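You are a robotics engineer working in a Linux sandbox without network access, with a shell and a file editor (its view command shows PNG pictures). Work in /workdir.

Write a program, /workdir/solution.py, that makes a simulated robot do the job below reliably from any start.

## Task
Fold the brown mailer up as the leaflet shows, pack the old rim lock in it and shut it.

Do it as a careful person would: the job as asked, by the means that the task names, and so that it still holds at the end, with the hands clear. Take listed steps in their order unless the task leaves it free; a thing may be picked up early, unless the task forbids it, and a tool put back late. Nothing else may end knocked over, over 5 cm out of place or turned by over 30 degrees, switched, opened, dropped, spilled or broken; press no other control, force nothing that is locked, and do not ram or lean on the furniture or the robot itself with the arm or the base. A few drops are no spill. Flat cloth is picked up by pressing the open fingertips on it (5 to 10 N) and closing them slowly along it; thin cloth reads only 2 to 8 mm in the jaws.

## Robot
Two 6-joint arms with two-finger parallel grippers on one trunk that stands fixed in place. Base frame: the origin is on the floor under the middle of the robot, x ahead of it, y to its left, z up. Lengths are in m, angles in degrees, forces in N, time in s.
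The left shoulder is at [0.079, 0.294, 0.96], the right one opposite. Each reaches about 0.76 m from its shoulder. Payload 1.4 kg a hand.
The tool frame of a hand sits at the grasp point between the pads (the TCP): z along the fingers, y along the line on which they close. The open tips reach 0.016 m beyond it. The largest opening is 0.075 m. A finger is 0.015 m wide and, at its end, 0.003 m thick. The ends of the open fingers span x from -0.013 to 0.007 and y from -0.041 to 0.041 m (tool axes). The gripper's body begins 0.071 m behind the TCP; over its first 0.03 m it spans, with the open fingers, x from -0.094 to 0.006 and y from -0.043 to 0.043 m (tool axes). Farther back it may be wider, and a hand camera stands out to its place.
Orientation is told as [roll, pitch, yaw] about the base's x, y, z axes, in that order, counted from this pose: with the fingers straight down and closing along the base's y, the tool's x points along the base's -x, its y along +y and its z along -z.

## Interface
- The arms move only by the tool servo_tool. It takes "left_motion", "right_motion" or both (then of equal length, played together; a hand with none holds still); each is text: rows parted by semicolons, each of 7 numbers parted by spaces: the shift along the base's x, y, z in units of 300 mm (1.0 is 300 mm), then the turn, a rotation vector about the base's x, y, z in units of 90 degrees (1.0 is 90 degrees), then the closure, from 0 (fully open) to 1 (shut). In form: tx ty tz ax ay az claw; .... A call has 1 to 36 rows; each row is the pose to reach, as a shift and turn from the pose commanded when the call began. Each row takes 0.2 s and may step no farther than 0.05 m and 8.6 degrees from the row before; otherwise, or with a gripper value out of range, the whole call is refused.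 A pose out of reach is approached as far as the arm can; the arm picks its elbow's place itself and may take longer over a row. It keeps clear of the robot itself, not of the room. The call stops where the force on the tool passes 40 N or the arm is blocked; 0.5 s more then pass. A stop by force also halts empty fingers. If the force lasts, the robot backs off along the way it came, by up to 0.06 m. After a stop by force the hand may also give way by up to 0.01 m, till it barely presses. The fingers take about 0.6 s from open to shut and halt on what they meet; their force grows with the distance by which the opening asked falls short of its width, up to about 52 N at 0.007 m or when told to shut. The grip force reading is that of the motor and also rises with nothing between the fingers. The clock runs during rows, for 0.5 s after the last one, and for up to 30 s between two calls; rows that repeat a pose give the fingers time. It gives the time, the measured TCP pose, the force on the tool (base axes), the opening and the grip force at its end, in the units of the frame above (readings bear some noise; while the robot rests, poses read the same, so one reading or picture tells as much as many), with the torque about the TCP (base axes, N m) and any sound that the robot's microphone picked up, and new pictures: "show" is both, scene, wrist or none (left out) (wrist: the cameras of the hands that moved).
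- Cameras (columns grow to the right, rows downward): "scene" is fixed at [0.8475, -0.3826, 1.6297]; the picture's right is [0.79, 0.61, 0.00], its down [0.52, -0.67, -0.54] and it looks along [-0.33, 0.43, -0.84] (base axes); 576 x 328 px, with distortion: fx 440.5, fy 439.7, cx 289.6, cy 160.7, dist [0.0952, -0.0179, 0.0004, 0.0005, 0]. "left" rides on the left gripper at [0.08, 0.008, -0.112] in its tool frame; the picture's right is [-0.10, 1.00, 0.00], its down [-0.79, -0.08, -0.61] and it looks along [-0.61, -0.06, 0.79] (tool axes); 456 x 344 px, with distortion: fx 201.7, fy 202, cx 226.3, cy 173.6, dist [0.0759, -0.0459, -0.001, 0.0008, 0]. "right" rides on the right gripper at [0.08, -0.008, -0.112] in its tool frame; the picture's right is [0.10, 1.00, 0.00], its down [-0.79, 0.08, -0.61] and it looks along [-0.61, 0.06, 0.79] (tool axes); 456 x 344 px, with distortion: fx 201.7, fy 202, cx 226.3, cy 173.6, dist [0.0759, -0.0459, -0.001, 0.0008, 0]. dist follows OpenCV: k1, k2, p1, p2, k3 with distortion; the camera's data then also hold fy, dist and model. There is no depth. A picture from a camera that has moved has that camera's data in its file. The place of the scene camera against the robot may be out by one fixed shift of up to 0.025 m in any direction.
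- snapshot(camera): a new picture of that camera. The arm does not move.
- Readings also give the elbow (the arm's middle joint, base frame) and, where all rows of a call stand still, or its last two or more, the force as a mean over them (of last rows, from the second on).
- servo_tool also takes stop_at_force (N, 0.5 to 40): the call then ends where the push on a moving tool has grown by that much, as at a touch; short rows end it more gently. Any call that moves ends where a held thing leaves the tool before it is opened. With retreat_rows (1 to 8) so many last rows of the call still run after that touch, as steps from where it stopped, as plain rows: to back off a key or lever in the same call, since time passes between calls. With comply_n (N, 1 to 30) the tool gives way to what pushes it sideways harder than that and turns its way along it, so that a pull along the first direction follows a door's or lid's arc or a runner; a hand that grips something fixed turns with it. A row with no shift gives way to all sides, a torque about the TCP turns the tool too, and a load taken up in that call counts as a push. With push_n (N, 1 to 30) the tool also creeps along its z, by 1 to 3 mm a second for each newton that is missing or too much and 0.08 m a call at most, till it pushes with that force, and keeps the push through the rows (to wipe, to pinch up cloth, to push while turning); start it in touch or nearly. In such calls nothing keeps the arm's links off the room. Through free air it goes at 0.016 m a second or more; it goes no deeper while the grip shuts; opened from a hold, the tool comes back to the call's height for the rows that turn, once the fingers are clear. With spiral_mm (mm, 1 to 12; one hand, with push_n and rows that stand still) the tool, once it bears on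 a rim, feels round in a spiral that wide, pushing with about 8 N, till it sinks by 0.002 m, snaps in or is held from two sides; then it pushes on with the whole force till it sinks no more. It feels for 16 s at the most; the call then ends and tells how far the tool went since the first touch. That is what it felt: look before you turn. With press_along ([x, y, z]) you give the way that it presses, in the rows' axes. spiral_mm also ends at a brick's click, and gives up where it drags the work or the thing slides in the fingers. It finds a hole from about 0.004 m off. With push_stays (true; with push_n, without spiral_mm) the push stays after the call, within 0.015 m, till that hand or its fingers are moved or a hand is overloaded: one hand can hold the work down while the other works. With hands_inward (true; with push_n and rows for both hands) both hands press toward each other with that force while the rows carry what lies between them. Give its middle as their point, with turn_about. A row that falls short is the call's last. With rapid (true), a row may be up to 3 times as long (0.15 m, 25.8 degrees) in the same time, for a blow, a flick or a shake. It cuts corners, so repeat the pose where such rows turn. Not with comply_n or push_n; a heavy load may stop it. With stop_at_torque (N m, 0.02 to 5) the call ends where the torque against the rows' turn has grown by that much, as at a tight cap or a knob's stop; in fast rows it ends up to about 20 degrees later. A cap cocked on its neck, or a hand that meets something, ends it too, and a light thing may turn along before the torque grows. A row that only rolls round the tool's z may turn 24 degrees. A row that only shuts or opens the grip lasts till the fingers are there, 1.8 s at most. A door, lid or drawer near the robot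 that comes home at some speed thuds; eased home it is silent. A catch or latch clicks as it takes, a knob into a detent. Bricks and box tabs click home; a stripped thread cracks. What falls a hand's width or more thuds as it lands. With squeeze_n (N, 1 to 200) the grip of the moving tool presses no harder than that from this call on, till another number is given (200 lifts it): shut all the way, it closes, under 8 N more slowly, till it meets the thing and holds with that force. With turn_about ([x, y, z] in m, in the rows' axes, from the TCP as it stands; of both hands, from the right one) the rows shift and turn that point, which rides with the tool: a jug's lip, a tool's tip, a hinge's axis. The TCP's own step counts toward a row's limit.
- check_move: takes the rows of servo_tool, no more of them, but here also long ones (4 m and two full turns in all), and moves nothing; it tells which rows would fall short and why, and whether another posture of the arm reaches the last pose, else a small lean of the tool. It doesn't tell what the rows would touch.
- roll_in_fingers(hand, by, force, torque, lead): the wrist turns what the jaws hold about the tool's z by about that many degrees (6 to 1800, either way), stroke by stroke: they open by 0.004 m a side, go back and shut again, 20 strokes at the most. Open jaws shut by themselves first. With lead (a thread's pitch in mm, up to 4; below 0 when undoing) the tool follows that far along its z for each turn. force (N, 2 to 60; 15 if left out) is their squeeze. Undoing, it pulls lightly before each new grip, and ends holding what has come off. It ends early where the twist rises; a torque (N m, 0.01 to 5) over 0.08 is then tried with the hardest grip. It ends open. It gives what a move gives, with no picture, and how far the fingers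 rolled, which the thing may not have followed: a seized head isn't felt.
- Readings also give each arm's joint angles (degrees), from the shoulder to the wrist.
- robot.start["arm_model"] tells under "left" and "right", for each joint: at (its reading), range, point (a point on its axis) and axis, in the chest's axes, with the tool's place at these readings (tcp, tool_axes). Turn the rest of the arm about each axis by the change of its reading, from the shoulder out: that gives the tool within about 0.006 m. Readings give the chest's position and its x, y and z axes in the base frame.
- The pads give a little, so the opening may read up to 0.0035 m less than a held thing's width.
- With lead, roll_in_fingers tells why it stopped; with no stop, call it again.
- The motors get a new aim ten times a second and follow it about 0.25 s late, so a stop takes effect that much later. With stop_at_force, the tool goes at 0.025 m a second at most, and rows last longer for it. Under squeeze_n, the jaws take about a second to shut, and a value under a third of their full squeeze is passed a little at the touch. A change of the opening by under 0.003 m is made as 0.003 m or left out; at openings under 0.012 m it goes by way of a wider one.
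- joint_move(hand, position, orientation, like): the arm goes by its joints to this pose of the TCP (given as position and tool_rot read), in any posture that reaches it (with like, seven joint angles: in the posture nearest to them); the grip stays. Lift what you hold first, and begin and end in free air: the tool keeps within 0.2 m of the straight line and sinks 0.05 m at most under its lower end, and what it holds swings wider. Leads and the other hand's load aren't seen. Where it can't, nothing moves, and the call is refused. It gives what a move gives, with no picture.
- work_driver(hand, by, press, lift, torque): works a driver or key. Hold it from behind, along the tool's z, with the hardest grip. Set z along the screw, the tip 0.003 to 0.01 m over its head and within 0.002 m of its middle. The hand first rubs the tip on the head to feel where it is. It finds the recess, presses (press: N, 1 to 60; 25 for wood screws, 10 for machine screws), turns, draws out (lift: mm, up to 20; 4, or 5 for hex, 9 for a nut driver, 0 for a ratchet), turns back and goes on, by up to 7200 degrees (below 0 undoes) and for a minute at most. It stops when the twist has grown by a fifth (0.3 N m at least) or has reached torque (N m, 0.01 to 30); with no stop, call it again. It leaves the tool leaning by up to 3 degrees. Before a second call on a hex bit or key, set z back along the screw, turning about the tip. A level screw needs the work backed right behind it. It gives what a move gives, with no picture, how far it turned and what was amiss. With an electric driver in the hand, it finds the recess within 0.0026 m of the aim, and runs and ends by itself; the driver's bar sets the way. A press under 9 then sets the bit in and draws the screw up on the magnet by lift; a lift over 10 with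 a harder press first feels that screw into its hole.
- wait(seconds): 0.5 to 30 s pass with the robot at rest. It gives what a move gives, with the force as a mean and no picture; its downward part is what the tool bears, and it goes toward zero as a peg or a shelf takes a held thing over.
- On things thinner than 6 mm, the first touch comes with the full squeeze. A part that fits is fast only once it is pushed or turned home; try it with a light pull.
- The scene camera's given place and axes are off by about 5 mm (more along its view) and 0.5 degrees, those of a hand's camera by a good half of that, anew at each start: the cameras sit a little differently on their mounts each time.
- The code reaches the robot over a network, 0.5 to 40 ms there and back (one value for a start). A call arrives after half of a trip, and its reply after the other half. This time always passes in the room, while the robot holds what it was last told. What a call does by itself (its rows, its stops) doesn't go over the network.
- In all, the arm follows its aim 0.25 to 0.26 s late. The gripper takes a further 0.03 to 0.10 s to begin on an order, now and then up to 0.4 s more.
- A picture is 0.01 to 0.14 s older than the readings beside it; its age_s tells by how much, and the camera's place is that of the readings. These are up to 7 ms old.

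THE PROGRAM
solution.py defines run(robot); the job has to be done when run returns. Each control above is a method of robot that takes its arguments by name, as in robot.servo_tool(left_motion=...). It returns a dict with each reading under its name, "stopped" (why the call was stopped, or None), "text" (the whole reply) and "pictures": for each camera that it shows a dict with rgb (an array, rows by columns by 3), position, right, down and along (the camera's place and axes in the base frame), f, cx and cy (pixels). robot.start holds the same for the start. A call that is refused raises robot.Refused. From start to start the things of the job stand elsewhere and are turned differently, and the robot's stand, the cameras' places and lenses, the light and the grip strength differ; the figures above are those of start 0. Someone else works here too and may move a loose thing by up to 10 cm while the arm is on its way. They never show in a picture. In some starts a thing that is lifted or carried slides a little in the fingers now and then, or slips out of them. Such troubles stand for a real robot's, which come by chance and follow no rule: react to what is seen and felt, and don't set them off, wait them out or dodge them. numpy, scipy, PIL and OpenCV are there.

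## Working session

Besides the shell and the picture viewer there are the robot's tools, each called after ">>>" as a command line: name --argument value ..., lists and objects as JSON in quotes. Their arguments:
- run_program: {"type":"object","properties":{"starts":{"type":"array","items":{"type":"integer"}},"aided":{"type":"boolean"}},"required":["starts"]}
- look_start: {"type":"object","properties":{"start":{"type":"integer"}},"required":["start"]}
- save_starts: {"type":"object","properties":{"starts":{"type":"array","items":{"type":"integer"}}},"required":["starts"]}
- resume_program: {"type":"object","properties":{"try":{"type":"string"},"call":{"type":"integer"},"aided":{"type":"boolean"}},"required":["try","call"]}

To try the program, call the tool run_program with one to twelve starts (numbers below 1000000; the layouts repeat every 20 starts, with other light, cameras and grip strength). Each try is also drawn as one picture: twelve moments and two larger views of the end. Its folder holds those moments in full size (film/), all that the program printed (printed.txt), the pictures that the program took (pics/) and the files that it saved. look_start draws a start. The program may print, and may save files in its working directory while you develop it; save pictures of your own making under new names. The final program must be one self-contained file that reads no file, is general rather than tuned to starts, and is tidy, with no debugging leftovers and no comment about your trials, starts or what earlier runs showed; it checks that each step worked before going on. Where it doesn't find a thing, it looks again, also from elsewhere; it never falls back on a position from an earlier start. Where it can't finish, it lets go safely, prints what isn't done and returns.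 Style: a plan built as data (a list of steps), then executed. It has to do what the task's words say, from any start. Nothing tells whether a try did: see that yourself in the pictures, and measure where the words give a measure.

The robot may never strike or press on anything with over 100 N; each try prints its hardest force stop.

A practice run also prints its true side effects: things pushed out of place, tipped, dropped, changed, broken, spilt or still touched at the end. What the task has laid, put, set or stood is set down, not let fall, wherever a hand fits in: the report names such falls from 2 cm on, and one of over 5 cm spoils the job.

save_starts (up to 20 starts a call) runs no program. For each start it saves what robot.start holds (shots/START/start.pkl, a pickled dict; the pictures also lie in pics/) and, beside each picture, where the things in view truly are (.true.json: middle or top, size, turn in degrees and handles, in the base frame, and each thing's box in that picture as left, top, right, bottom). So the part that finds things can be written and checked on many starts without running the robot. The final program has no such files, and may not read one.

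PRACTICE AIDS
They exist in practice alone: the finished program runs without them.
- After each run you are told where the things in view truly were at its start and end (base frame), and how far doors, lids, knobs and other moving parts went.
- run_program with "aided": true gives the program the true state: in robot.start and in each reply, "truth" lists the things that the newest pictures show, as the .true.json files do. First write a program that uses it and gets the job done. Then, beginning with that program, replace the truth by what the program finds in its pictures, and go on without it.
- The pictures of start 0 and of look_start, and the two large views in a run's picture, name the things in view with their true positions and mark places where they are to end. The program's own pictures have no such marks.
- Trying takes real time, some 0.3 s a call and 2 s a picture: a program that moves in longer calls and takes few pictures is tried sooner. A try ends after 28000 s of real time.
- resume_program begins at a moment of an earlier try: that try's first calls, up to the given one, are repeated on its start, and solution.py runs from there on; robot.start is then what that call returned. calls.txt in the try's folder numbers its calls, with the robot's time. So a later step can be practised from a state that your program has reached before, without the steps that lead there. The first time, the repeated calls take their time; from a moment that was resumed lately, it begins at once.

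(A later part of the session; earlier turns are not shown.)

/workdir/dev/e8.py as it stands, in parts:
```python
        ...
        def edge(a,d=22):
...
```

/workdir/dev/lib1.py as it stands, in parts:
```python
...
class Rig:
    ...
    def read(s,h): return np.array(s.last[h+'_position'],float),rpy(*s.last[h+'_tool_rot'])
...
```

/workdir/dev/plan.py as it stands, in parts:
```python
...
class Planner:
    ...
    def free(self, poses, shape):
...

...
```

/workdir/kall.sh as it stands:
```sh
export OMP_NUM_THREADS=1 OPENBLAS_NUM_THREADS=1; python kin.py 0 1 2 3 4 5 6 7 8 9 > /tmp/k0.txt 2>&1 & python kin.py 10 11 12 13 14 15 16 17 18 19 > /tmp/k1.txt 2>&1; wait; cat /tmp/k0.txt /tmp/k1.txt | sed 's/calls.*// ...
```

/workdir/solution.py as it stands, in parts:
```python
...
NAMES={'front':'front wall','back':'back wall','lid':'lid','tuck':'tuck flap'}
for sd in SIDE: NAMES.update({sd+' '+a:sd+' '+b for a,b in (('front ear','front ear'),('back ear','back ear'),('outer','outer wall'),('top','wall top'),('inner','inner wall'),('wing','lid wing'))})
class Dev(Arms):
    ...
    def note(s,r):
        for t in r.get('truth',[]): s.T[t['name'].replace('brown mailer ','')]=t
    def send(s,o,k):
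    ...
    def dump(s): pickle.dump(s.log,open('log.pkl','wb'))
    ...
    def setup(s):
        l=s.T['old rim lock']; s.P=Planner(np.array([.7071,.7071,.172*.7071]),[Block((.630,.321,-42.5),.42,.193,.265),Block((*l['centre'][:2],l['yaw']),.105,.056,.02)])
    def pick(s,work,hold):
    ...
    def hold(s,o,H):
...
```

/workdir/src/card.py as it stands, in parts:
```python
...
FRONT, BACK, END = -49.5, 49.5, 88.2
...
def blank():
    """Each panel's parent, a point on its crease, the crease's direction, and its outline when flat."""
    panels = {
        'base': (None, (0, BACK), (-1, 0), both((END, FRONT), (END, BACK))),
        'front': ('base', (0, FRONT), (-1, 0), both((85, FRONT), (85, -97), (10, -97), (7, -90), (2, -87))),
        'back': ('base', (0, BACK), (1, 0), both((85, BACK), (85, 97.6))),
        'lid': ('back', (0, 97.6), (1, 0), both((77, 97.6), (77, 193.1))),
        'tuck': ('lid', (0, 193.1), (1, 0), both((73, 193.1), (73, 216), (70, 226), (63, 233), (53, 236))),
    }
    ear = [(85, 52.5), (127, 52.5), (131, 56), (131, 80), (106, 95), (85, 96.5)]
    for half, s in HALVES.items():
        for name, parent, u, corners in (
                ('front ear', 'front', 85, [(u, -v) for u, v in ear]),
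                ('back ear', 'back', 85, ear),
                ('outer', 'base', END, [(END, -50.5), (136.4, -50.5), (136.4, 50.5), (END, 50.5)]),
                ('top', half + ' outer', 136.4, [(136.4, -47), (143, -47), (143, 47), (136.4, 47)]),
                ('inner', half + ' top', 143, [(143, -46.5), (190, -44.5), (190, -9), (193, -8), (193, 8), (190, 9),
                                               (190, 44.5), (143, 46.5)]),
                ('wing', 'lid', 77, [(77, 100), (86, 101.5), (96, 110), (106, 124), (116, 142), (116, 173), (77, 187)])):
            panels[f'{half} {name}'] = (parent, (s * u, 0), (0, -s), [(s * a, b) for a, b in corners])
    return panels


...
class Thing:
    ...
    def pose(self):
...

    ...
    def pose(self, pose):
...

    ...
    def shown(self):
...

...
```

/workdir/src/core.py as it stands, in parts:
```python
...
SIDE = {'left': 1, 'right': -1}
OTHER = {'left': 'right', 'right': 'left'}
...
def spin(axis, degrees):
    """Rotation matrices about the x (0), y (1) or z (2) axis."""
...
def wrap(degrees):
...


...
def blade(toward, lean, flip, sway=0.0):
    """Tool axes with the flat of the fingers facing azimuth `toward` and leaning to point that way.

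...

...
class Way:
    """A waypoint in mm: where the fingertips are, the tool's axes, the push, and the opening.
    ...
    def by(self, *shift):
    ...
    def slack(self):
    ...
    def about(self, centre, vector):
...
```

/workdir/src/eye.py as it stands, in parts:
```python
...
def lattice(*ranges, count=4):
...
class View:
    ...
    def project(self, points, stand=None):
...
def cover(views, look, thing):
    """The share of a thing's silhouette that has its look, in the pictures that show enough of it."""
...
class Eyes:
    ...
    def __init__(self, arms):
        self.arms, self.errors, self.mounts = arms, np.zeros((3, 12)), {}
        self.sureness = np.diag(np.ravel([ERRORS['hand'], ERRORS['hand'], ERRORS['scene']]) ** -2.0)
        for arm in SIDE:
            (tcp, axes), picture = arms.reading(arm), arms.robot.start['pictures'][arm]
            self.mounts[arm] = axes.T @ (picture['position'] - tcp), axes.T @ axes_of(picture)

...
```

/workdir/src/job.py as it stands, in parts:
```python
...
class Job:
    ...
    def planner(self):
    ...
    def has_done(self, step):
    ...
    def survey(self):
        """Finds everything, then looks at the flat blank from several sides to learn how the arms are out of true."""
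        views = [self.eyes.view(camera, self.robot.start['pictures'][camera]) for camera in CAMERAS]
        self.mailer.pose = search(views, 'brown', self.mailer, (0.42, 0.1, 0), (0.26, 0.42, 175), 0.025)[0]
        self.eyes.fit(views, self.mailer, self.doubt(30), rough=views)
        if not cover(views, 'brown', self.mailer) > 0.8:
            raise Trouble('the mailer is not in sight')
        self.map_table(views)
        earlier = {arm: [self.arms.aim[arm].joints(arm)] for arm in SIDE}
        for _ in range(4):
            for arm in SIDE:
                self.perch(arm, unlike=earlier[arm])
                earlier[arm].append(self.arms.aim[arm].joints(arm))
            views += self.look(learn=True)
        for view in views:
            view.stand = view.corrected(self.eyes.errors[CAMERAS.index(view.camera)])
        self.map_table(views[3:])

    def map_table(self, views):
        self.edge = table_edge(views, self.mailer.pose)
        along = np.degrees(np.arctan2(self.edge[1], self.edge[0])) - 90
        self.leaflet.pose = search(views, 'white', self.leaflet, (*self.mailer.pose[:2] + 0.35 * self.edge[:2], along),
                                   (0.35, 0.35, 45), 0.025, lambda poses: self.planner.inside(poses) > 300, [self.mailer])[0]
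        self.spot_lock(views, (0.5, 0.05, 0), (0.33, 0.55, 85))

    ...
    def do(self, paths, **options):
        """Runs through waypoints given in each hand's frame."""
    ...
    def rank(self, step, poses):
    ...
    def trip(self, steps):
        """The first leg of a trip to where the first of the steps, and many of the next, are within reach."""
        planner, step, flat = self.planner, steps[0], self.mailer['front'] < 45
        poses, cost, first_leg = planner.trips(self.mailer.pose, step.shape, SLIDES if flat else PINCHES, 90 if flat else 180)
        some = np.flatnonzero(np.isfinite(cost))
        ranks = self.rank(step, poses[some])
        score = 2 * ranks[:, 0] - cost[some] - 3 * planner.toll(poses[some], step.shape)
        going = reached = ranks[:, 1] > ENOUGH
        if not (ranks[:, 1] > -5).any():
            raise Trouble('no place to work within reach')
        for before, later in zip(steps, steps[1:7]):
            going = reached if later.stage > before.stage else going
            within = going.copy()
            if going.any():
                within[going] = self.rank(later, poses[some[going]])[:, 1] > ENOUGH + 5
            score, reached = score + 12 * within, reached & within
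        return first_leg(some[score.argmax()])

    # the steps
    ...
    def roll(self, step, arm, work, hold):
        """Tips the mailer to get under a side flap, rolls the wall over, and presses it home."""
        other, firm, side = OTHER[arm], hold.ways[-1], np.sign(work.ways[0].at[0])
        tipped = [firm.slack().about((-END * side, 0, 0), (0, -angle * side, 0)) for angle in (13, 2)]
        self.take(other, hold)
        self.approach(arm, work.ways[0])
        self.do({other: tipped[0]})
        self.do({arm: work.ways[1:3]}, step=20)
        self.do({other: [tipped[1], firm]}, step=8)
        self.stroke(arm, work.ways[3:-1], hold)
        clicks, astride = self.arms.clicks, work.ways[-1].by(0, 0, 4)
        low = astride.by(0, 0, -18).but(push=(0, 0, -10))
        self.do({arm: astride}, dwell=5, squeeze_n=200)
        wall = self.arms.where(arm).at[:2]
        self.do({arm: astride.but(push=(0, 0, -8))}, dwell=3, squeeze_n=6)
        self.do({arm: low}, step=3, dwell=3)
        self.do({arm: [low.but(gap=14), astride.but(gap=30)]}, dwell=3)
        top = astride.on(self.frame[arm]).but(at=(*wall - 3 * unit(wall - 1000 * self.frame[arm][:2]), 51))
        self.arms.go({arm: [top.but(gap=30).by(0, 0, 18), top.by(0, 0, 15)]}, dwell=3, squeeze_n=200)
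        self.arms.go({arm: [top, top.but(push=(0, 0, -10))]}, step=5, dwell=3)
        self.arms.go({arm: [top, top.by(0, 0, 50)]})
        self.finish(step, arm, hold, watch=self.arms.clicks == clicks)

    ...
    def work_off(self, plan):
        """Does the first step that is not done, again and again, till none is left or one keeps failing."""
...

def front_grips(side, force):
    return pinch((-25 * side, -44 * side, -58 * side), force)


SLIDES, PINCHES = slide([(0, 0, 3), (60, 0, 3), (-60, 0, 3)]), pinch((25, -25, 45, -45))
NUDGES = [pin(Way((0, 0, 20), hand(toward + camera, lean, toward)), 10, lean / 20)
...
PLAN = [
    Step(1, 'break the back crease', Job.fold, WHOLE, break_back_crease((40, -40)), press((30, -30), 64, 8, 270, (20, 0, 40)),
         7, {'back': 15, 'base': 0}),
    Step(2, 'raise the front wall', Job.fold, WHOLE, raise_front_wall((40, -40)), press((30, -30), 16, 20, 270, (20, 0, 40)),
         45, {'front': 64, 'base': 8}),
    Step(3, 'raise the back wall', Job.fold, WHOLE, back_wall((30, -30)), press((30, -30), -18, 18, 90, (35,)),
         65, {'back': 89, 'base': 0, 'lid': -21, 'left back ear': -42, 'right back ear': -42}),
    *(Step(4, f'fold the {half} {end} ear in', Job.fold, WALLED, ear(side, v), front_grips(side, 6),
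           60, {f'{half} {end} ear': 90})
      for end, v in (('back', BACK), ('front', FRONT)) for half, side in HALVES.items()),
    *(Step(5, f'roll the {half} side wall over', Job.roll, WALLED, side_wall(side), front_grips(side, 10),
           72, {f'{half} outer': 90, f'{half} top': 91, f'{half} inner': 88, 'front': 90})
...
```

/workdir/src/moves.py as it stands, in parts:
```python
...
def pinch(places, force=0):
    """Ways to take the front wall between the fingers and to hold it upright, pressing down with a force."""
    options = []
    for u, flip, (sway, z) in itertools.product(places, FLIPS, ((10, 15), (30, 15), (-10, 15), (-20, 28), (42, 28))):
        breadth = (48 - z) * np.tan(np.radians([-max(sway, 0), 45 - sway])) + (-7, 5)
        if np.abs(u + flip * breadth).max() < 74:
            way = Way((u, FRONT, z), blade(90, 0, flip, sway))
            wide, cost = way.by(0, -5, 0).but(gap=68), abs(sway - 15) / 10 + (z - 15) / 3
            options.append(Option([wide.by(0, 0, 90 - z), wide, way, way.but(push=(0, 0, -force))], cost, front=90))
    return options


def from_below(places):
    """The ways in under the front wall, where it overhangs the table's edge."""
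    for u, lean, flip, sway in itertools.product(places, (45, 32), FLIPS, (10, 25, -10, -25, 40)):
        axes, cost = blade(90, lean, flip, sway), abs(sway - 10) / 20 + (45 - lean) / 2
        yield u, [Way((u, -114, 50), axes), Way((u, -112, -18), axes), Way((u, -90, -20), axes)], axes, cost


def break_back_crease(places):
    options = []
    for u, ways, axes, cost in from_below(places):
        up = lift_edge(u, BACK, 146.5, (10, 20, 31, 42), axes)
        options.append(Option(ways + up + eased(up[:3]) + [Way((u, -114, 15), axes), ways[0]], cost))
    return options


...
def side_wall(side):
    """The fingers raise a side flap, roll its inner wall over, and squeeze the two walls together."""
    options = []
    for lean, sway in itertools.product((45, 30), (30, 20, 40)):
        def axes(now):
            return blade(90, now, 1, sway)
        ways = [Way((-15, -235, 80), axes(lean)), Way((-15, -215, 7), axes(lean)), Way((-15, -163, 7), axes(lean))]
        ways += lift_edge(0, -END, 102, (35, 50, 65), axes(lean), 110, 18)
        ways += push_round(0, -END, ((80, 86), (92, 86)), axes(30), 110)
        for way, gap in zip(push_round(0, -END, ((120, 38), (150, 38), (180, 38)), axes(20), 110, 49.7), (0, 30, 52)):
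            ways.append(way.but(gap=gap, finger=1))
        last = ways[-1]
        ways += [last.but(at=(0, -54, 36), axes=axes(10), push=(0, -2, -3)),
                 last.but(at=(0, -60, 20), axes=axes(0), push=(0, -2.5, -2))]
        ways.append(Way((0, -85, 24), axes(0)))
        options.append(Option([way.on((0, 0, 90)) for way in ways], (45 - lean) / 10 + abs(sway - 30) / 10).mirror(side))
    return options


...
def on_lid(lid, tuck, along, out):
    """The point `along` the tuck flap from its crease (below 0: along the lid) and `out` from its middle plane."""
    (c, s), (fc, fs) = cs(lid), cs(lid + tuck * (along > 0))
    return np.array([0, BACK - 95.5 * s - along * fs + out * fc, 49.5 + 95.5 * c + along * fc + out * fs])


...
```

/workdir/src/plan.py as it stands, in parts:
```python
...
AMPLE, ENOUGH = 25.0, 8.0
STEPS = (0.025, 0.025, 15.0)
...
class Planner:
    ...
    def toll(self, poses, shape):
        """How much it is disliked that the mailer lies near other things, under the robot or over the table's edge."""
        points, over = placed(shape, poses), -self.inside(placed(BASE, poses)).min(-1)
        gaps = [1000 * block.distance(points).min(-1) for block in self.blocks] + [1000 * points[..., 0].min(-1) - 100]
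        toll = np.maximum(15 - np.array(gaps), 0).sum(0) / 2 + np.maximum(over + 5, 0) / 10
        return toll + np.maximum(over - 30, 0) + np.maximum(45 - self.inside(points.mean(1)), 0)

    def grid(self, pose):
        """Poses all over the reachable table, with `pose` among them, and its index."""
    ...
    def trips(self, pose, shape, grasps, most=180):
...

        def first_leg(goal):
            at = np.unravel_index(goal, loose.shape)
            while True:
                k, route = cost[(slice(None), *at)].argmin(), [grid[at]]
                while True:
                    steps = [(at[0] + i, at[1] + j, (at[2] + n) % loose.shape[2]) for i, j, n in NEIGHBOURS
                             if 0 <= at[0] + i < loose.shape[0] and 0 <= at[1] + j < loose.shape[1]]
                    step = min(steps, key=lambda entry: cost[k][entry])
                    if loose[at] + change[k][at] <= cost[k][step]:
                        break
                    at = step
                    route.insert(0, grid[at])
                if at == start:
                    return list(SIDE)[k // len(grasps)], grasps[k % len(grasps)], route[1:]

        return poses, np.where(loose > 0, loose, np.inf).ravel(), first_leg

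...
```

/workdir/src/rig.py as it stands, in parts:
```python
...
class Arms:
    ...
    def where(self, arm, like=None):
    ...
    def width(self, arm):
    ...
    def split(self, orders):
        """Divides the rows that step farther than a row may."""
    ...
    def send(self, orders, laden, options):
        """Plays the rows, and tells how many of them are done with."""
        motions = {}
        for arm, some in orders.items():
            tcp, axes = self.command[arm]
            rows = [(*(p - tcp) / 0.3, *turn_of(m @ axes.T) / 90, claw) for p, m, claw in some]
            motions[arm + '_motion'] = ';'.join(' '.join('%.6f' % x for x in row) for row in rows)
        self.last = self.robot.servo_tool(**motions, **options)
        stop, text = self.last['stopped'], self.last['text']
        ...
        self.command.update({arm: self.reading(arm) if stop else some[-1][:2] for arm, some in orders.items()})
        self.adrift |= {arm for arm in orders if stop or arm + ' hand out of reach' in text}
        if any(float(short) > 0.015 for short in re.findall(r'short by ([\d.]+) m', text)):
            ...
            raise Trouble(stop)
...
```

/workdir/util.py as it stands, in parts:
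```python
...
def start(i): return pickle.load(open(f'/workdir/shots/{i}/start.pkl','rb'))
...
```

```bash
cd /workdir && python - <<'E'
s=open('/workdir/src/moves.py').read()
s=s.replace('''        yield u, [Way((u, -114, 50), axes), Way((u, -112, -18), axes), Way((u, -90, -20), axes)], axes, cost
''','''        above = Way((u, -111, 50), blade(90, 20, flip, sway))
        yield u, [above, above.by(0, 0, -68), Way((u, -90, -20), axes)], axes, cost
''')
s=s.replace("[Way((u, -114, 15), axes), ways[0]]","[ways[0].by(0, 0, -35), ways[0]]")
open('/workdir/src/moves.py','w').write(s)
s=open('/workdir/src/plan.py').read()
s=s.replace("np.maximum(over - 30, 0)","np.maximum(over - 40, 0)")
s=s.replace('''        def first_leg(goal):
            at = np.unravel_index(goal, loose.shape)
            while True:
                k, route = cost[(slice(None), *at)].argmin(), [grid[at]]
''','''        def first_leg(index, goal):
            at = np.unravel_index(index, loose.shape)
            while True:
                k, route = cost[(slice(None), *at)].argmin(), [goal]
''')
s=s.replace("route[1:]\n","route[1:] or route\n                goal = grid[at]\n")
s=s.replace("np.where(loose > 0, loose, np.inf).ravel()","cost.min(0).ravel()")
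open('/workdir/src/plan.py','w').write(s)
s=open('/workdir/src/job.py').read()
s=s.replace('''        return first_leg(some[score.argmax()])
''','''        index, goal = some[score.argmax()], poses[some[score.argmax()]]
        if ranks[score.argmax(), 1] < ENOUGH + 6:
            near = goal + lattice(*[(-500 * size, 500 * size) for size in STEPS], count=5)
            goal = near[np.argmax(2 * self.rank(step, near)[:, 0] - 3 * planner.toll(near, step.shape))]
        return first_leg(index, goal)
''')
open('/workdir/src/job.py','w').write(s)
E
bash kall.sh
```

```text
0 [l4 42 -2 -38] 1r25 2r19 3l25 [l6 47 0 -83] 4r25 4l25 4r25 4l25 5r25 5l25 fetch140 [l13 34 15 -113] 6l24 7l25 7r13 8r25 9r25 | t543 cpu32 
1 [l5 34 22 6] 1r25 2r25 3l25 [l11 41 27 -84] 4r25 4r25 4l25 4l25 5r25 !m-3 5l23 [l16 34 29 96] 6l25 7r15 [l13 31 37 -129] 7r25 8l14 9l25 | t540 cpu20 
2 [l8 31 16 -4] 1r25 2r25 3l22 [l13 38 26 -94] 4r25 4l25 4l25 4r19 [l2 38 21 -94] 5l25 5r25 !m-11 [l15 33 24 86] 6l25 7l18 7r16 [l5 33 24 161] 8l25 9l25 | t562 cpu31 
3 [r10 37 -13 -46] 1r25 2r25 3l22 [l12 44 2 -91] 4l25 4l25 4r25 4r24 5l25 5r25 6r22 [l2 42 -1 -91] 7l25 7r18 8r17 9r25 | t525 cpu29 
4 [l14 34 -11 -40] 1r25 2r25 3l18 [l6 42 -11 -85] 4r25 4r25 4l25 4l20 5r25 5l18 [l12 37 11 -100] 6r25 7l25 7r17 8r25 9r25 | t529 cpu44 
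5 [l8 31 -5 -9] 1r25 2r24 3l25 [r13 33 2 126] 4r25 4r16 [r16 41 10 -84] 4r25 4r25 5r18 5l13 6r25 7r25 [l2 38 10 -99] 7l25 8r25 9r25 | t547 cpu48 
6 [l4 39 1 -20] 1r25 2r25 3l25 [l9 44 6 -95] 4l25 4l25 4r25 4r22 5l25 5r18 6r23 [l3 39 9 -95] 7l25 7r25 8r25 9r25 | t519 cpu25 
7 [l10 32 -9 -39] !c-17 1r21 2r19 [l11 34 4 6] 3l25 [l18 42 -14 -84] 4r25 4r25 4l19 4l19 5r25 5l19 [l15 32 9 -114] 6r25 7l25 [l4 32 6 -69] 7r25 8l17 9l25 | t572 cpu42 
8 [l9 35 20 5] 1r25 2r25 3l23 [l11 40 28 -85] 4r25 4r24 4l25 4l22 5l25 5r17 !m-11 !m-3 [l13 35 28 80] 6l25 7r14 [l14 40 36 -145] 7r25 8l13 9l25 | t529 cpu33 
9 [l10 35 17 1] 1r25 2r25 3l25 [l10 37 24 -89] 4l25 4r16 4l14 4r18 5l14 5r18 !m-19 [r5 35 19 -119] 6l25 7r21 7l22 8r25 9r25 | t523 cpu19 
10 [l9 31 -7 -1] !c-18 1r17 2r17 3l25 [l21 41 -14 -91] 4l25 4l25 4r22 4r14 5l25 5r25 [l10 34 -2 -121] 6r25 7l25 [l4 34 -2 -61] 7r25 8l25 9l25 | t553 cpu45 
11 [r5 41 -10 -34] 1r25 2r25 3l25 [l7 46 -7 -94] 4l25 4l25 4r25 4r25 5l25 5r25 fetch110 [l5 41 0 -94] 6r25 7l25 7r17 8r25 9l25 | t546 cpu43 
12 [r12 29 -7 -26] 1r19 2r18 3l18 [l11 34 0 -116] 4l25 4l25 [l7 36 -7 -71] 4r25 4r25 5r25 [l5 39 -2 -101] 5l18 [l8 36 -15 -71] !c-21 6l25 7r25 7l16 8l25 9l25 | t572 cpu52 
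13 [l16 37 35 -44] 1r18 2r17 [l14 47 23 31] 3l25 4r18 4r15 [l11 39 23 -89] 4r25 4r25 5l25 5r25 6r25 7r21 [l6 39 10 -104] !c-9 7l25 8r25 9r25 | t574 cpu53 
14 [l7 35 5 -24] 1r23 2r22 3l25 [l10 45 8 -99] 4l25 4l25 4r25 4r21 5l25 5r25 [r10 35 20 -114] 6l25 7r25 7l25 8r25 9r25 | t510 cpu28 
15 [l7 33 17 1] 1r22 2r22 3l25 [l11 40 22 -89] 4r25 4l25 4r25 4l25 5r25 5l25 [l15 35 25 91] 6l25 7r23 7l17 [l5 35 25 166] 8l25 9l25 | t547 cpu28 
16 [l9 34 0 -33] 1r25 2r25 3l22 [l10 44 5 -93] 4l25 4l25 4r25 4r14 5l25 5r25 [l8 37 15 -108] 6r25 7l25 7r16 8r25 9r25 | t530 cpu32 
17 [l5 31 8 0] 1r17 2r16 3l25 [l15 39 23 -90] 4l25 4l25 4r22 4r22 5l25 5r25 !m-10 6r25 7r23 [l5 36 16 -105] 7l25 8r25 9r25 | t511 cpu45 
18 [r9 35 -13 -43] 1r25 2r25 3l13 [l12 42 -13 -88] 4r25 4l25 4l25 4r21 5r25 5l25 [l11 40 10 -73] 6r25 7r25 [l7 32 7 -118] 7l25 8r25 9r16 | t531 cpu38 
19 [r8 36 -13 -44] 1r25 2r24 3l23 [l8 44 -13 -89] 4r25 4l25 4l25 4r22 5r25 5l25 [l15 36 15 -104] 6r25 7r23 7l20 8r25 9r25 | t513 cpu28 
```

```bash
cd /workdir && ls runs/060_start3 runs/060_start3/pics | head -20; df -h /workdir | tail -1; python - <<'E'
s=open('/workdir/src/job.py').read()
s=s.replace('''        other, firm, side = OTHER[arm], hold.ways[-1], np.sign(work.ways[0].at[0])
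        tipped = [firm.slack().about((-END * side, 0, 0), (0, -angle * side, 0)) for angle in (13, 2)]
''','''        other, firm, side = OTHER[arm], hold.ways[-1], np.sign(work.ways[0].at[0])
''')
s=s.replace("self.do({other: tipped[0]})","self.do({other: tipped(firm, side)})").replace("[tipped[1], firm]","[tipped(firm, side, 2), firm]")
a=s.index("def front_grips("); b=s.index("SLIDES, PINCHES")
s=s[:a]+s[b:]
s=s.replace("front_grips(side, 6)","front_grips(side)").replace("front_grips(side, 10)","tipping_grips(side)")
open('/workdir/src/job.py','w').write(s)
s=open('/workdir/src/moves.py').read()
s=s.replace('''def from_below(''','''def front_grips(side, force=6):
    """Pinches that leave one side of the mailer free."""
    return pinch((-25 * side, -44 * side, -58 * side), force)


def tipped(way, side, angle=13):
    return way.slack().about((-END * side, 0, 0), (0, -angle * side, 0))


def tipping_grips(side):
    options = front_grips(side, 10)
    for option in options:
        option.keys.append(tipped(option.ways[-1], side))
    return options


def from_below(''')
open('/workdir/src/moves.py','w').write(s)
E
cat > src/dbg.py <<'E'


import pickle, os, time, traceback
TN={'front':'front wall','back':'back wall','lid':'lid','tuck':'tuck flap'}
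for sd in SIDE: TN.update({sd+' '+a:sd+' '+b for a,b in (('front ear','front ear'),('back ear','back ear'),('outer','outer wall'),('top','wall top'),('inner','inner wall'),('wing','lid wing'))})
AB={k:(k[:2] if ' ' not in k else ''.join(w[0] for w in k.split())) for k in list(TN)+['base']}
class Spy:
    def __init__(s,robot,n=0): s.r=robot; s.n=n; s.start=robot.start; s.Refused=robot.Refused; s.T={}; s.t=0; s.note(robot.start)
    def note(s,r):
        s.now={t['name'].replace('brown mailer ',''):t for t in r.get('truth',[])}; s.T.update(s.now); s.t=r.get('time',s.t)
    def __getattr__(s,name):
        def f(**k):
            s.n+=1; r=getattr(s.r,name)(**k); s.note(r); return r
        return f
def fv(x): return '('+' '.join('%.0f'%y for y in np.round(x)+0)+')'
def out(*a,f='out.txt'): print(*a,file=open(f,'a'))
def patch(J):
    R=J.robot; A=J.arms; J.log=[]
    def tp():
        m=R.T.get('brown mailer'); return np.array([*m['centre'][:2],m['yaw']]) if m else J.mailer.pose
    def ta():
        a={k:R.now[n]['now'] for k,n in TN.items() if n in R.now and 'now' in R.now[n]}
        if 'brown mailer' in R.now: a['base']=R.now['brown mailer'].get('tilt',0)
        return a
    def both_out(*a): out(*a); out(*a,f='trace.txt')
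    J.out=both_out; prev={}
    send=A.send
    def send2(o,l,k):
        try: return send(o,l,k)
        finally:
            p=tp(); M=spin(2,-p[2]); c=np.array([*p[:2]*1000,0]); a=ta(); ch={k:v for k,v in a.items() if abs(v-prev.get(k,0))>=2}; prev.update(ch)
            s='  %d t%.0f box%s'%(R.n,R.t,fv(p*[1000,1000,1]))
            for h in o:
                w=A.where(h); s+=' |%s%s e%s w%.0f'%(h[0],fv(M@(w.at-c)),fv(M@(w.at-A.aim[h].at)),A.width(h))
            s+=' '+' '.join('%s=%.0f'%(AB[k],v) for k,v in ch.items()); out(s,f='trace.txt')
            for line in A.last['text'].split('\n'):
                if 'heard' in line or 'stopped' in line or 'out of reach' in line: both_out('    %d'%R.n,line[:130])
    A.send=send2
    def wrap_(name,after):
        fn=getattr(J,name)
        def g(*a,**k):
            r=fn(*a,**k); after(r,*a,**k); return r
        setattr(J,name,g)
    view=J.eyes.view; seen=[]
    def view2(c,p=None):
        v=view(c,p); v.call=R.n if p is None else 0; seen.append(v); return v
    J.eyes.view=view2
    def shot(views,tag):
        ims=[]
        for v in views:
            im=np.clip((v.picture['rgb']/255.)**.8*255,0,255).astype(np.uint8); im[v.hidden>0]=im[v.hidden>0]*[.8,.8,.8]+[0,0,30]
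            for t,c in zip((J.mailer,J.lock,J.leaflet),((0,255,0),(0,255,255),(255,0,255))):
                for f in t.shown():
                    p=v.project(f)
                    if np.isfinite(p).all(): cv2.polylines(im,[(16*p.clip(-9999,9999)).astype(np.int32)],True,c,1,cv2.LINE_AA,4)
            ims.append(cv2.copyMakeBorder(im,0,344-im.shape[0],0,0,0))
        os.makedirs('looks',exist_ok=True); cv2.imwrite('looks/%04d%s.jpg'%(R.n,tag),np.hstack(ims)[...,::-1])
    look=J.look
    def look2(*a,**k):
        rec=dict(before=J.mailer.state.copy(),errors=J.eyes.errors.copy(),sureness=J.eyes.sureness.copy(),a=[list(x) for x in a],k=k,last={k:v for k,v in A.last.items() if k not in('pictures','text')},edge=J.edge,leaflet=J.leaflet.state.copy(),lock=J.lock.state.copy()); del seen[:]
        try: return look(*a,**k)
        finally:
            p=tp(); e=J.mailer.pose-p; an=ta(); rec.update(after=J.mailer.state.copy(),calls=[(v.camera,v.call) for v in seen],true=p,angles=an); J.log.append(rec); shot(seen,'')
            bad=' '.join('%s %.0f/%.0f'%(AB[k],J.mailer[k],v) for k,v in an.items() if abs(J.mailer[k]-v)>8)
            err=np.r_[(spin(2,-p[2])@e)[:2]*1000,wrap(e[2])]; line='   look %d err%s cov%.2f %s'%(R.n,fv(err),cover(seen,'brown',J.mailer),bad)
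            (both_out if bad or abs(err).max()>4.5 else lambda x:out(x,f='trace.txt'))(line)
    J.look=look2
    def lock_err(r,views,*a):
        t=R.T.get('old rim lock'); shot(views[-3:],'L')
        both_out('   lock %d %s cov%.2f'%(R.n,r,cover(views,'dark',J.lock)),fv(np.r_[(J.lock.pose[:2]-t['centre'][:2])*1000,(J.lock.pose[2]-t['yaw']+90)%180-90]) if t else '')
    wrap_('spot_lock',lock_err)
    wrap_('carry',lambda r,h,o,route:both_out(' carried %s %d to%s miss%s'%(h,len(route),fv(route[-1]*[1000,1000,1]),fv(np.r_[(tp()-route[-1])[:2]*1000,wrap(tp()[2]-route[-1][2])]))))
    wrap_('station',lambda r,steps:both_out(' > %s: %s m%.0f opt %d/%s'%(r[0].name,r[1],J.rank(r[0],J.mailer.pose[None])[0,1],r[0].work.index(r[2]),r[3] and r[0].hold.index(r[3]))))
    wrap_('survey',lambda r:both_out('survey t%.0f'%R.t,J.edge.round(3),J.leaflet.pose.round(2),'\n',J.eyes.errors.round(1).tolist()))
    att=J.attempt
    def att2(steps,again):
        pickle.dump(dict(n=R.n,arms={k:getattr(A,k) for k in('offset','heading','command','clicks','adrift')},aim={h:a.__dict__ for h,a in A.aim.items()},eyes={k:getattr(J.eyes,k) for k in('errors','sureness','mounts')},things=[t.state for t in(J.mailer,J.lock,J.leaflet)],edge=J.edge,packed=J.packed,start=R.start,T=R.T),open('m%d.pkl'%R.n,'wb'))
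        both_out('MARK %d t%.0f stage %d'%(R.n,R.t,steps[0].stage)); pickle.dump(J.log,open('log.pkl','wb'))
        if R.t>LIMIT or steps[0].stage>UPTO: raise KeyboardInterrupt
        try: att(steps,again)
        except Trouble as e: both_out('TROUBLE %d'%R.n,e); raise
    J.attempt=att2
def run(robot):
    spy=Spy(robot); d=None
    for f in STATES:
        x=pickle.load(open(f,'rb'))
        if np.allclose(x['start']['chest position'],robot.start['chest position'],atol=1) and len(STATES)==1: d=x
    if d: spy.start=dict(robot.start,pictures=d['start']['pictures']); spy.n=d['n']; spy.T={**d['T'],**spy.T}
    J=Job(spy); t0=time.time()
    if d:
        J.arms.__dict__.update(d['arms']); J.arms.aim={h:Way(**a) for h,a in d['aim'].items()}; J.eyes.__dict__.update(d['eyes']); J.edge=d['edge']; J.packed=d['packed']
        for t,st in zip((J.mailer,J.lock,J.leaflet),d['things']): t.state=st
    patch(J)
    try:
        if not d: J.survey()
        J.work_off(PLAN)
    except Trouble as e: J.out('TROUBLE',e)
    except KeyboardInterrupt: pass
    except Exception: J.out(traceback.format_exc())
    pickle.dump(J.log,open('log.pkl','wb'))
    J.out('END t%.0f real%.0f'%(spy.t,time.time()-t0),[s.name for s in PLAN if not J.has_done(s)][:2])
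E
cat > b.sh <<'E'
#!/bin/bash
# b.sh final | b.sh UPTO [state]
cd /workdir; cat src/core.py src/rig.py src/card.py src/eye.py src/plan.py src/moves.py src/job.py > solution.py
if [ "$1" != final ]; then cat src/dbg.py >> solution.py; echo "UPTO=${1:-9}; LIMIT=${LIMIT:-1500}; STATES=[$([ -n "$2" ] && echo "'$(ls -d /workdir/runs/$2*)/m$3.pkl'")]" >> solution.py; fi
python -m py_compile solution.py
E
chmod +x b.sh; ./b.sh 3
```

```text
runs/060_start3:
calls.txt
end.pkl
film
film.png
in.pkl
log.pkl
out.txt
pics
printed.txt
solution.py

runs/060_start3/pics:
335_left.json
335_left.png
336_scene.json
336_scene.png
338_scene.json
338_scene.png
339_left.json
/dev/vda        252G  2.0G   80G   3% /
```

>>> run_program --starts '[3]' --aided true

```text
start 3: the program ran to its end; ended at 306 s after 163 calls; force stops 0; side effects: none; picture: runs/061_start3/film.png
truly, at the start (base frame, m): brown mailer middle [0.392, -0.008, 0.741], turned -16.0 degrees; old rim lock middle [0.588, -0.172, 0.75], turned 35.0 degrees; brown mailer inside top [0.393, -0.004, 0.743], turned -16.0 degrees; brown mailer front wall middle [0.373, -0.078, 0.741], turned to 0.0 degrees (shut 90.0, open 0.0); brown mailer left back ear middle [0.31, 0.09, 0.741], turned to 0.0 degrees (shut 90.0, open 0.0); brown mailer left inner wall middle [0.232, 0.037, 0.741], turned to 0.0 degrees (shut 90.0, open 0.0); brown mailer left wall top middle [0.258, 0.03, 0.741], turned to -0.0 degrees (shut 90.0, open 0.0); brown mailer left outer wall middle [0.284, 0.023, 0.741], turned to -0.0 degrees (shut 90.0, open 0.0); brown mailer left front ear middle [0.271, -0.048, 0.741], turned to -0.0 degrees (shut 90.0, open 0.0); brown mailer right front ear middle [0.475, -0.106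, 0.741], turned to -0.0 degrees (shut 90.0, open 0.0); brown mailer left lid wing middle [0.341, 0.159, 0.741], turned to 0.0 degrees (shut 90.0, open 0.0); brown mailer back wall middle [0.412, 0.063, 0.741], turned to -0.0 degrees (shut 90.0, open 0.0); brown mailer lid middle [0.432, 0.132, 0.741], turned to -0.0 degrees (shut 90.0, open 0.0); brown mailer right outer wall middle [0.501, -0.038, 0.741], turned to -0.0 degrees (shut 90.0, open 0.0); brown mailer right wall top middle [0.527, -0.045, 0.741], turned to 0.0 degrees (shut 90.0, open 0.0); brown mailer tuck flap middle [0.45, 0.198, 0.741], turned to -0.0 degrees (shut 90.0, open 0.0)
truly, at the end (base frame, m): brown mailer middle [0.356, -0.082, 0.741], turned -13.0 degrees; old rim lock middle [0.588, -0.172, 0.75], turned 35.0 degrees; brown mailer inside top [0.357, -0.078, 0.743], turned -13.0 degrees; brown mailer tuck flap middle [0.375, -0.003, 0.901], turned to 1.4 degrees (shut 90.0, open 0.0); brown mailer left lid wing middle [0.279, 0.0, 0.836], turned to 0.0 degrees (shut 90.0, open 0.0); brown mailer lid middle [0.37, -0.022, 0.835], turned to -19.6 degrees (shut 90.0, open 0.0); brown mailer left back ear middle [0.271, 0.001, 0.765], turned to -37.8 degrees (shut 90.0, open 0.0); brown mailer right lid wing middle [0.462, -0.043, 0.836], turned to -1.4 degrees (shut 90.0, open 0.0); brown mailer back wall middle [0.367, -0.035, 0.766], turned to 92.4 degrees (shut 90.0, open 0.0); brown mailer left front ear middle [0.238, -0.118, 0.76], turned to 0.0 degrees (shut 90.0, open 0.0); brown mailer front wall middle [0.342, -0.143, 0.761], turned to 55.1 degrees (shut 90.0, open 0.0); brown mailer left outer wall middle [0.247, -0.056, 0.742], turned to 0.2 degrees (shut 90.0, open 0.0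); brown mailer left wall top middle [0.22, -0.05, 0.742], turned to -0.0 degrees (shut 90.0, open 0.0); brown mailer left inner wall middle [0.194, -0.043, 0.742], turned to -0.0 degrees (shut 90.0, open 0.0); brown mailer right back ear middle [0.469, -0.045, 0.765], turned to -37.8 degrees (shut 90.0, open 0.0); brown mailer right front ear middle [0.445, -0.167, 0.76], turned to -0.3 degrees (shut 90.0, open 0.0)
truly, parts that move: brown mailer front wall turns from 90 (shut) to 0 (open) degrees: 0 at the start, 0 to 61.7 on the way, 55.1 at the end; brown mailer left back ear turns from 90 (shut) to 0 (open) degrees: 0 at the start, -58.3 to 0 on the way, -37.8 at the end; brown mailer left inner wall turns from 90 (shut) to 0 (open) degrees: 0 at the start, 0 to 0 on the way, -0 at the end; brown mailer left wall top turns from 90 (shut) to 0 (open) degrees: -0 at the start, -0 to -0 on the way, -0 at the end; brown mailer left outer wall turns from 90 (shut) to 0 (open) degrees: -0 at the start, -0 to 1.7 on the way, 0.2 at the end; brown mailer left front ear turns from 90 (shut) to 0 (open) degrees: -0 at the start, -0 to -0 on the way, 0 at the end; brown mailer right front ear turns from 90 (shut) to 0 (open) degrees: -0 at the start, -0.3 to 0.1 on the way, -0.3 at the end; brown mailer left lid wing turns from 90 (shut) to 0 (open) degrees: 0 at the start, 0 to 0 on the way, 0 at the end
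break the back crease: a pose was out of reach
```

```bash
cd /workdir; cat runs/061*/out.txt; cut -c1-150 runs/061*/trace.txt | sed -n 20,140p
```

```text
   lock 0 True cov0.65 (6 -5 2)
   lock 20 True cov0.56 (-1 0 1)
survey t51 [0.709 0.705 0.124] [  0.63   0.32 -42.44] 
 [[-0.2, 0.3, -0.0, 0.9, 1.1, -2.0, 3.9, -0.7, 0.5, -0.1, 0.1, -0.1], [0.5, 0.7, -0.1, -0.2, 1.3, -2.5, -1.2, 1.0, -1.0, -0.3, 0.2, 0.1], [0.0, 0.0, 0.0, 0.0, 0.0, 0.0, -2.2, 4.7, 21.1, 0.1, -0.7, -0.4]]
MARK 20 t51 stage 1
    25 right hand out of reach, approached as far as the arm can: row 1 (row 1: the arm would meet the other arm; short by 0.015 m and 0.
    26 right hand out of reach, approached as far as the arm can: row 1 (row 1: the arm would meet the other arm; short by 0.006 m and 0.
    27 right hand out of reach, approached as far as the arm can: row 1 (row 1: the arm would meet the other arm; short by 0.016 m and 3.
TROUBLE 27 a pose was out of reach
    29 left hand out of reach, approached as far as the arm can: row 1 (row 1: the arm would meet the other arm; short by 0.017 m and 1.0
    30 right hand out of reach, approached as far as the arm can: row 2 (row 2: the arm would meet the other arm; short by 0.01 m and 2.0
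    31 right hand out of reach, approached as far as the arm can: row 1 (row 1: the arm would meet the other arm; short by 0.01 m and 0.0
    32 left hand out of reach, approached as far as the arm can: row 7 (row 7: the arm would meet the other arm; short by 0.006 m and 1.0
MARK 35 t82 stage 1
 carried right 10 to(365 -131 -46) miss(13 44 38)
    69 left hand out of reach, approached as far as the arm can: row 3 (row 3: joint 6 at its end (1 is at the shoulder); short by 0.008 
 carried left 4 to(352 -86 -23) miss(5 1 12)
 > break the back crease: right m15 opt 22/3
MARK 96 t183 stage 2
 > raise the front wall: right m14 opt 22/3
MARK 117 t218 stage 2
 > raise the front wall: right m13 opt 22/3
MARK 140 t253 stage 3
 > raise the back wall: left m25 opt 0/2
MARK 163 t306 stage 4
END t306 real353 ['fold the left back ear in', 'fold the right back ear in']
  25 t70 box(392 -8 -16) |r(-1 3 91) e(3 2 76) w50 
    25 right hand out of reach, approached as far as the arm can: row 1 (row 1: the arm would meet the other arm; short by 0.015 m and 0.
  26 t71 box(392 -8 -16) |r(-1 2 89) e(2 1 86) w50 
    26 right hand out of reach, approached as far as the arm can: row 1 (row 1: the arm would meet the other arm; short by 0.006 m and 0.
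  27 t72 box(392 -8 -16) |r(-1 2 89) e(-9 128 86) w50 
    27 right hand out of reach, approached as far as the arm can: row 1 (row 1: the arm would meet the other arm; short by 0.016 m and 3.
TROUBLE 27 a pose was out of reach
  28 t73 box(392 -8 -16) |l(-1 139 137) e(0 0 0) w75 
  29 t74 box(392 -8 -16) |l(-1 139 137) e(-4 -15 -86) w75 
    29 left hand out of reach, approached as far as the arm can: row 1 (row 1: the arm would meet the other arm; short by 0.017 m and 1.0
  30 t75 box(392 -8 -16) |r(-4 42 117) e(-2 40 28) w75 
    30 right hand out of reach, approached as far as the arm can: row 2 (row 2: the arm would meet the other arm; short by 0.01 m and 2.0
  31 t76 box(392 -8 -16) |r(-7 40 121) e(-1 38 -57) w75 
    31 right hand out of reach, approached as far as the arm can: row 1 (row 1: the arm would meet the other arm; short by 0.01 m and 0.0
  32 t78 box(392 -8 -16) |l(89 167 161) e(91 29 25) w75 
    32 left hand out of reach, approached as far as the arm can: row 7 (row 7: the arm would meet the other arm; short by 0.006 m and 1.0
  34 t81 box(392 -8 -16) |r(-108 81 163) e(-2 68 -47) w75 
MARK 35 t82 stage 1
   look 38 err(-2 1 0) cov1.00 
  39 t94 box(392 -8 -16) |r(-4 1 91) e(-2 0 -2) w50 
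   look 42 err(-3 1 0) cov1.00 
  43 t97 box(392 -8 -16) |r(-3 1 14) e(0 0 -1) w50 
  44 t98 box(392 -8 -16) |r(-5 -1 0) e(-2 -2 -3) w50 
  45 t103 box(377 -86 -9) |r(-8 -50 -1) e(-3 -3 -4) w50 
  46 t104 box(377 -86 -9) |r(-7 -50 -1) e(-3 -4 -4) w50 
  47 t105 box(378 -86 -9) |r(-8 -51 0) e(-2 -4 -3) w50 
  48 t106 box(378 -87 -8) |r(-8 -50 0) e(-1 -5 -3) w50 
  49 t106 box(378 -87 -8) |r(-8 -50 0) e(-1 -5 -3) w50 
  50 t107 box(378 -87 -8) |r(-8 -50 0) e(0 1 0) w50 
  51 t108 box(378 -87 -8) |r(-9 -46 14) e(-2 -1 -1) w50 
  52 t109 box(378 -87 -8) |r(-7 -46 93) e(-1 0 0) w50 
  53 t112 box(378 -87 -8) |r(-84 -4 213) e(0 -1 1) w75 
   look 56 err(-2 1 0) cov1.00 
 carried right 10 to(365 -131 -46) miss(13 44 38)
  57 t130 box(378 -87 -8) |r(-124 -67 259) e(0 0 1) w75 
  58 t133 box(378 -87 -8) |l(106 -11 131) e(108 -12 38) w50 
   look 61 err(-2 1 0) cov1.00 
  62 t136 box(378 -87 -8) |l(104 -10 53) e(106 -11 38) w50 
  63 t137 box(378 -87 -8) |l(90 -1 17) e(92 -2 14) w50 
  64 t139 box(365 -87 -10) |l(78 -24 20) e(91 -23 17) w50 
  65 t140 box(365 -87 -10) |l(78 -24 20) e(91 -23 17) w50 
  66 t141 box(359 -86 -11) |l(76 -22 19) e(84 -21 16) w50 
  67 t142 box(359 -86 -11) |l(75 -22 19) e(83 -21 16) w50 
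  68 t142 box(359 -86 -11) |l(75 -22 19) e(82 -21 16) w50 
  69 t144 box(357 -85 -11) |l(93 -20 29) e(16 3 10) w50 
    69 left hand out of reach, approached as far as the arm can: row 3 (row 3: joint 6 at its end (1 is at the shoulder); short by 0.008 
  70 t145 box(357 -85 -11) |l(7 3 18) e(12 5 3) w50 
  71 t146 box(357 -85 -11) |l(11 3 99) e(16 5 6) w50 
  72 t149 box(357 -85 -11) |l(47 132 225) e(16 3 9) w75 
   look 76 err(-2 1 0) cov1.00 
 carried left 4 to(352 -86 -23) miss(5 1 12)
 > break the back crease: right m15 opt 22/3
  77 t158 box(357 -85 -11) |l(27 65 91) e(-1 0 -2) w0 
   look 80 err(-1 0 1) cov1.00 
  81 t160 box(357 -85 -11) |l(27 65 15) e(-1 0 0) w0 
  82 t162 box(357 -85 -11) |l(27 66 2) e(-2 1 -1) w0 
  83 t165 box(357 -85 -11) |r(-44 -114 49) e(-4 -3 -1) w0 
   look 86 err(-2 0 0) cov1.00 
  87 t168 box(357 -85 -11) |r(-44 -113 -20) e(-2 -2 -2) w0 
  88 t174 box(357 -83 -11) |r(-42 -113 51) e(0 0 1) w0 |l(27 64 2) e(-2 1 -1) w0 ba=12 ba=13
  89 t177 box(357 -83 -11) |r(-83 -34 219) e(0 -2 0) w75 
  90 t178 box(357 -84 -11) |l(27 63 4) e(0 -1 2) w0 
  91 t179 box(357 -84 -11) |l(24 66 10) e(-4 2 -5) w0 ba=8
  92 t180 box(357 -85 -11) |l(29 66 91) e(0 1 -2) w0 ba=0
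  93 t183 box(357 -85 -11) |l(-72 143 209) e(0 0 0) w75 
   look 96 err(-2 1 0) cov1.00 
MARK 96 t183 stage 2
 > raise the front wall: right m14 opt 22/3
  97 t188 box(357 -85 -11) |r(-113 -55 276) e(0 0 0) w75 
  98 t191 box(357 -85 -11) |l(28 17 93) e(0 0 0) w0 
   look 101 err(-2 0 0) cov1.00 
  102 t193 box(357 -85 -11) |l(28 16 15) e(-1 0 0) w0 
  103 t196 box(357 -85 -11) |l(24 19 -1) e(-4 2 -4) w0 
  104 t199 box(357 -85 -11) |r(-42 -112 48) e(0 -1 -2) w0 
   look 107 err(-4 1 0) cov1.00 
  108 t201 box(357 -85 -11) |r(-44 -111 -20) e(0 -1 -2) w0 
  109 t209 box(356 -82 -13) |r(-38 -104 69) e(1 -1 -1) w0 |l(25 18 -1) e(-5 4 -4) w0 fr=45
  110 t212 box(356 -82 -13) |r(-85 -79 196) e(-1 -2 0) w75 
  111 t214 box(356 -82 -13) |l(27 16 5) e(3 -2 6) w0 
  112 t214 box(356 -82 -13) |l(26 16 10) e(-3 2 -5) w0 
  113 t215 box(356 -82 -13) |l(28 15 90) e(-1 1 -3) w0 
  114 t218 box(356 -82 -13) |l(-65 113 225) e(-1 0 -1) w75 
   look 117 err(-1 1 0) cov1.00 
MARK 117 t218 stage 2
   look 120 err(-1 1 0) cov1.00 
 > raise the front wall: right m13 opt 22/3
  121 t226 box(356 -82 -13) |l(28 17 93) e(-1 0 0) w0 
   look 124 err(-1 1 0) cov1.00 
  125 t228 box(356 -82 -13) |l(28 16 15) e(-1 0 0) w0 
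  126 t231 box(356 -82 -13) |l(25 19 -1) e(-4 2 -4) w0 
  127 t234 box(356 -82 -13) |r(-42 -110 49) e(-1 0 -1) w0 
   look 130 err(-3 2 0) cov1.00 
  131 t236 box(356 -82 -13) |r(-45 -109 -18) e(-2 0 0) w0 
  132 t244 box(356 -82 -13) |r(-44 -98 71) e(0 0 1) w0 |l(24 19 -1) e(-5 2 -4) w0 fr=62
  133 t247 box(356 -82 -13) |r(-84 -73 197) e(0 0 1) w75 
  134 t249 box(356 -82 -13) |l(27 16 5) e(2 -3 5) w0 
  135 t249 box(356 -82 -13) |l(23 19 9) e(-6 2 -6) w0 ba=5
  136 t250 box(356 -80 -13) |l(26 16 92) e(-3 1 -1) w0 ba=12
  137 t253 box(356 -80 -13) |l(-62 115 225) e(0 1 0) w75 
   look 140 err(-1 -1 0) cov1.00 
MARK 140 t253 stage 3
 > raise the back wall: left m25 opt 0/2
  141 t259 box(356 -80 -13) |r(27 -21 93) e(-2 -3 0) w0 
   look 144 err(-2 -2 0) cov0.97 
  145 t262 box(356 -82 -13) |r(26 -19 15) e(-2 -1 0) w0 ba=2
  146 t264 box(356 -82 -13) |r(25 -21 -3) e(-2 -3 -6) w0 fr=57 ba=0
  147 t266 box(356 -82 -13) |l(27 266 108) e(-1 1 -2) w0 
   look 150 err(-3 0 0) cov0.99 
  151 t270 box(356 -82 -13) |l(27 259 15) e(-1 0 0) w0 
  152 t278 box(356 -82 -13) |l(26 16 29) e(-1 -119 -181) w0 |r(25 -20 -3) e(-2 -2 -6) w0 fr=55 ba=141 li=-13 lbe=-12 rbe=-12 rw=-4
  153 t285 box(356 -82 -13) |l(25 10 19) e(-3 -124 -191) w0 |r(25 -20 -3) e(-2 -2 -6) w0 ba=155 li=-35 lbe=-58 rbe=-58
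  154 t293 box(356 -82 -13) |l(26 59 55) e(-2 -75 -155) w0 |r(25 -21 -3) e(-2 -3 -6) w0 ba=93 li=-20 lbe=-38 rbe=-38 rw=-1
  155 t296 box(356 -82 -13) |l(27 135 209) e(0 0 -1) w0 |r(25 -21 -3) e(-2 -3 -6) w0 
  156 t299 box(356 -82 -13) |l(-77 118 235) e(0 1 0) w75 
  157 t301 box(356 -82 -13) |r(26 -21 1) e(0 0 4) w0 
  158 t301 box(356 -82 -13) |r(25 -18 14) e(-2 0 -1) w0 
  159 t303 box(356 -82 -13) |r(28 -18 94) e(0 0 1) w0 
  160 t306 box(356 -82 -13) |r(-81 -50 252) e(-1 -1 1) w74 
   look 163 err(-1 1 0) cov1.00 
MARK 163 t306 stage 4
END t306 real353 ['fold the left back ear in', 'fold the right back ear in']
```

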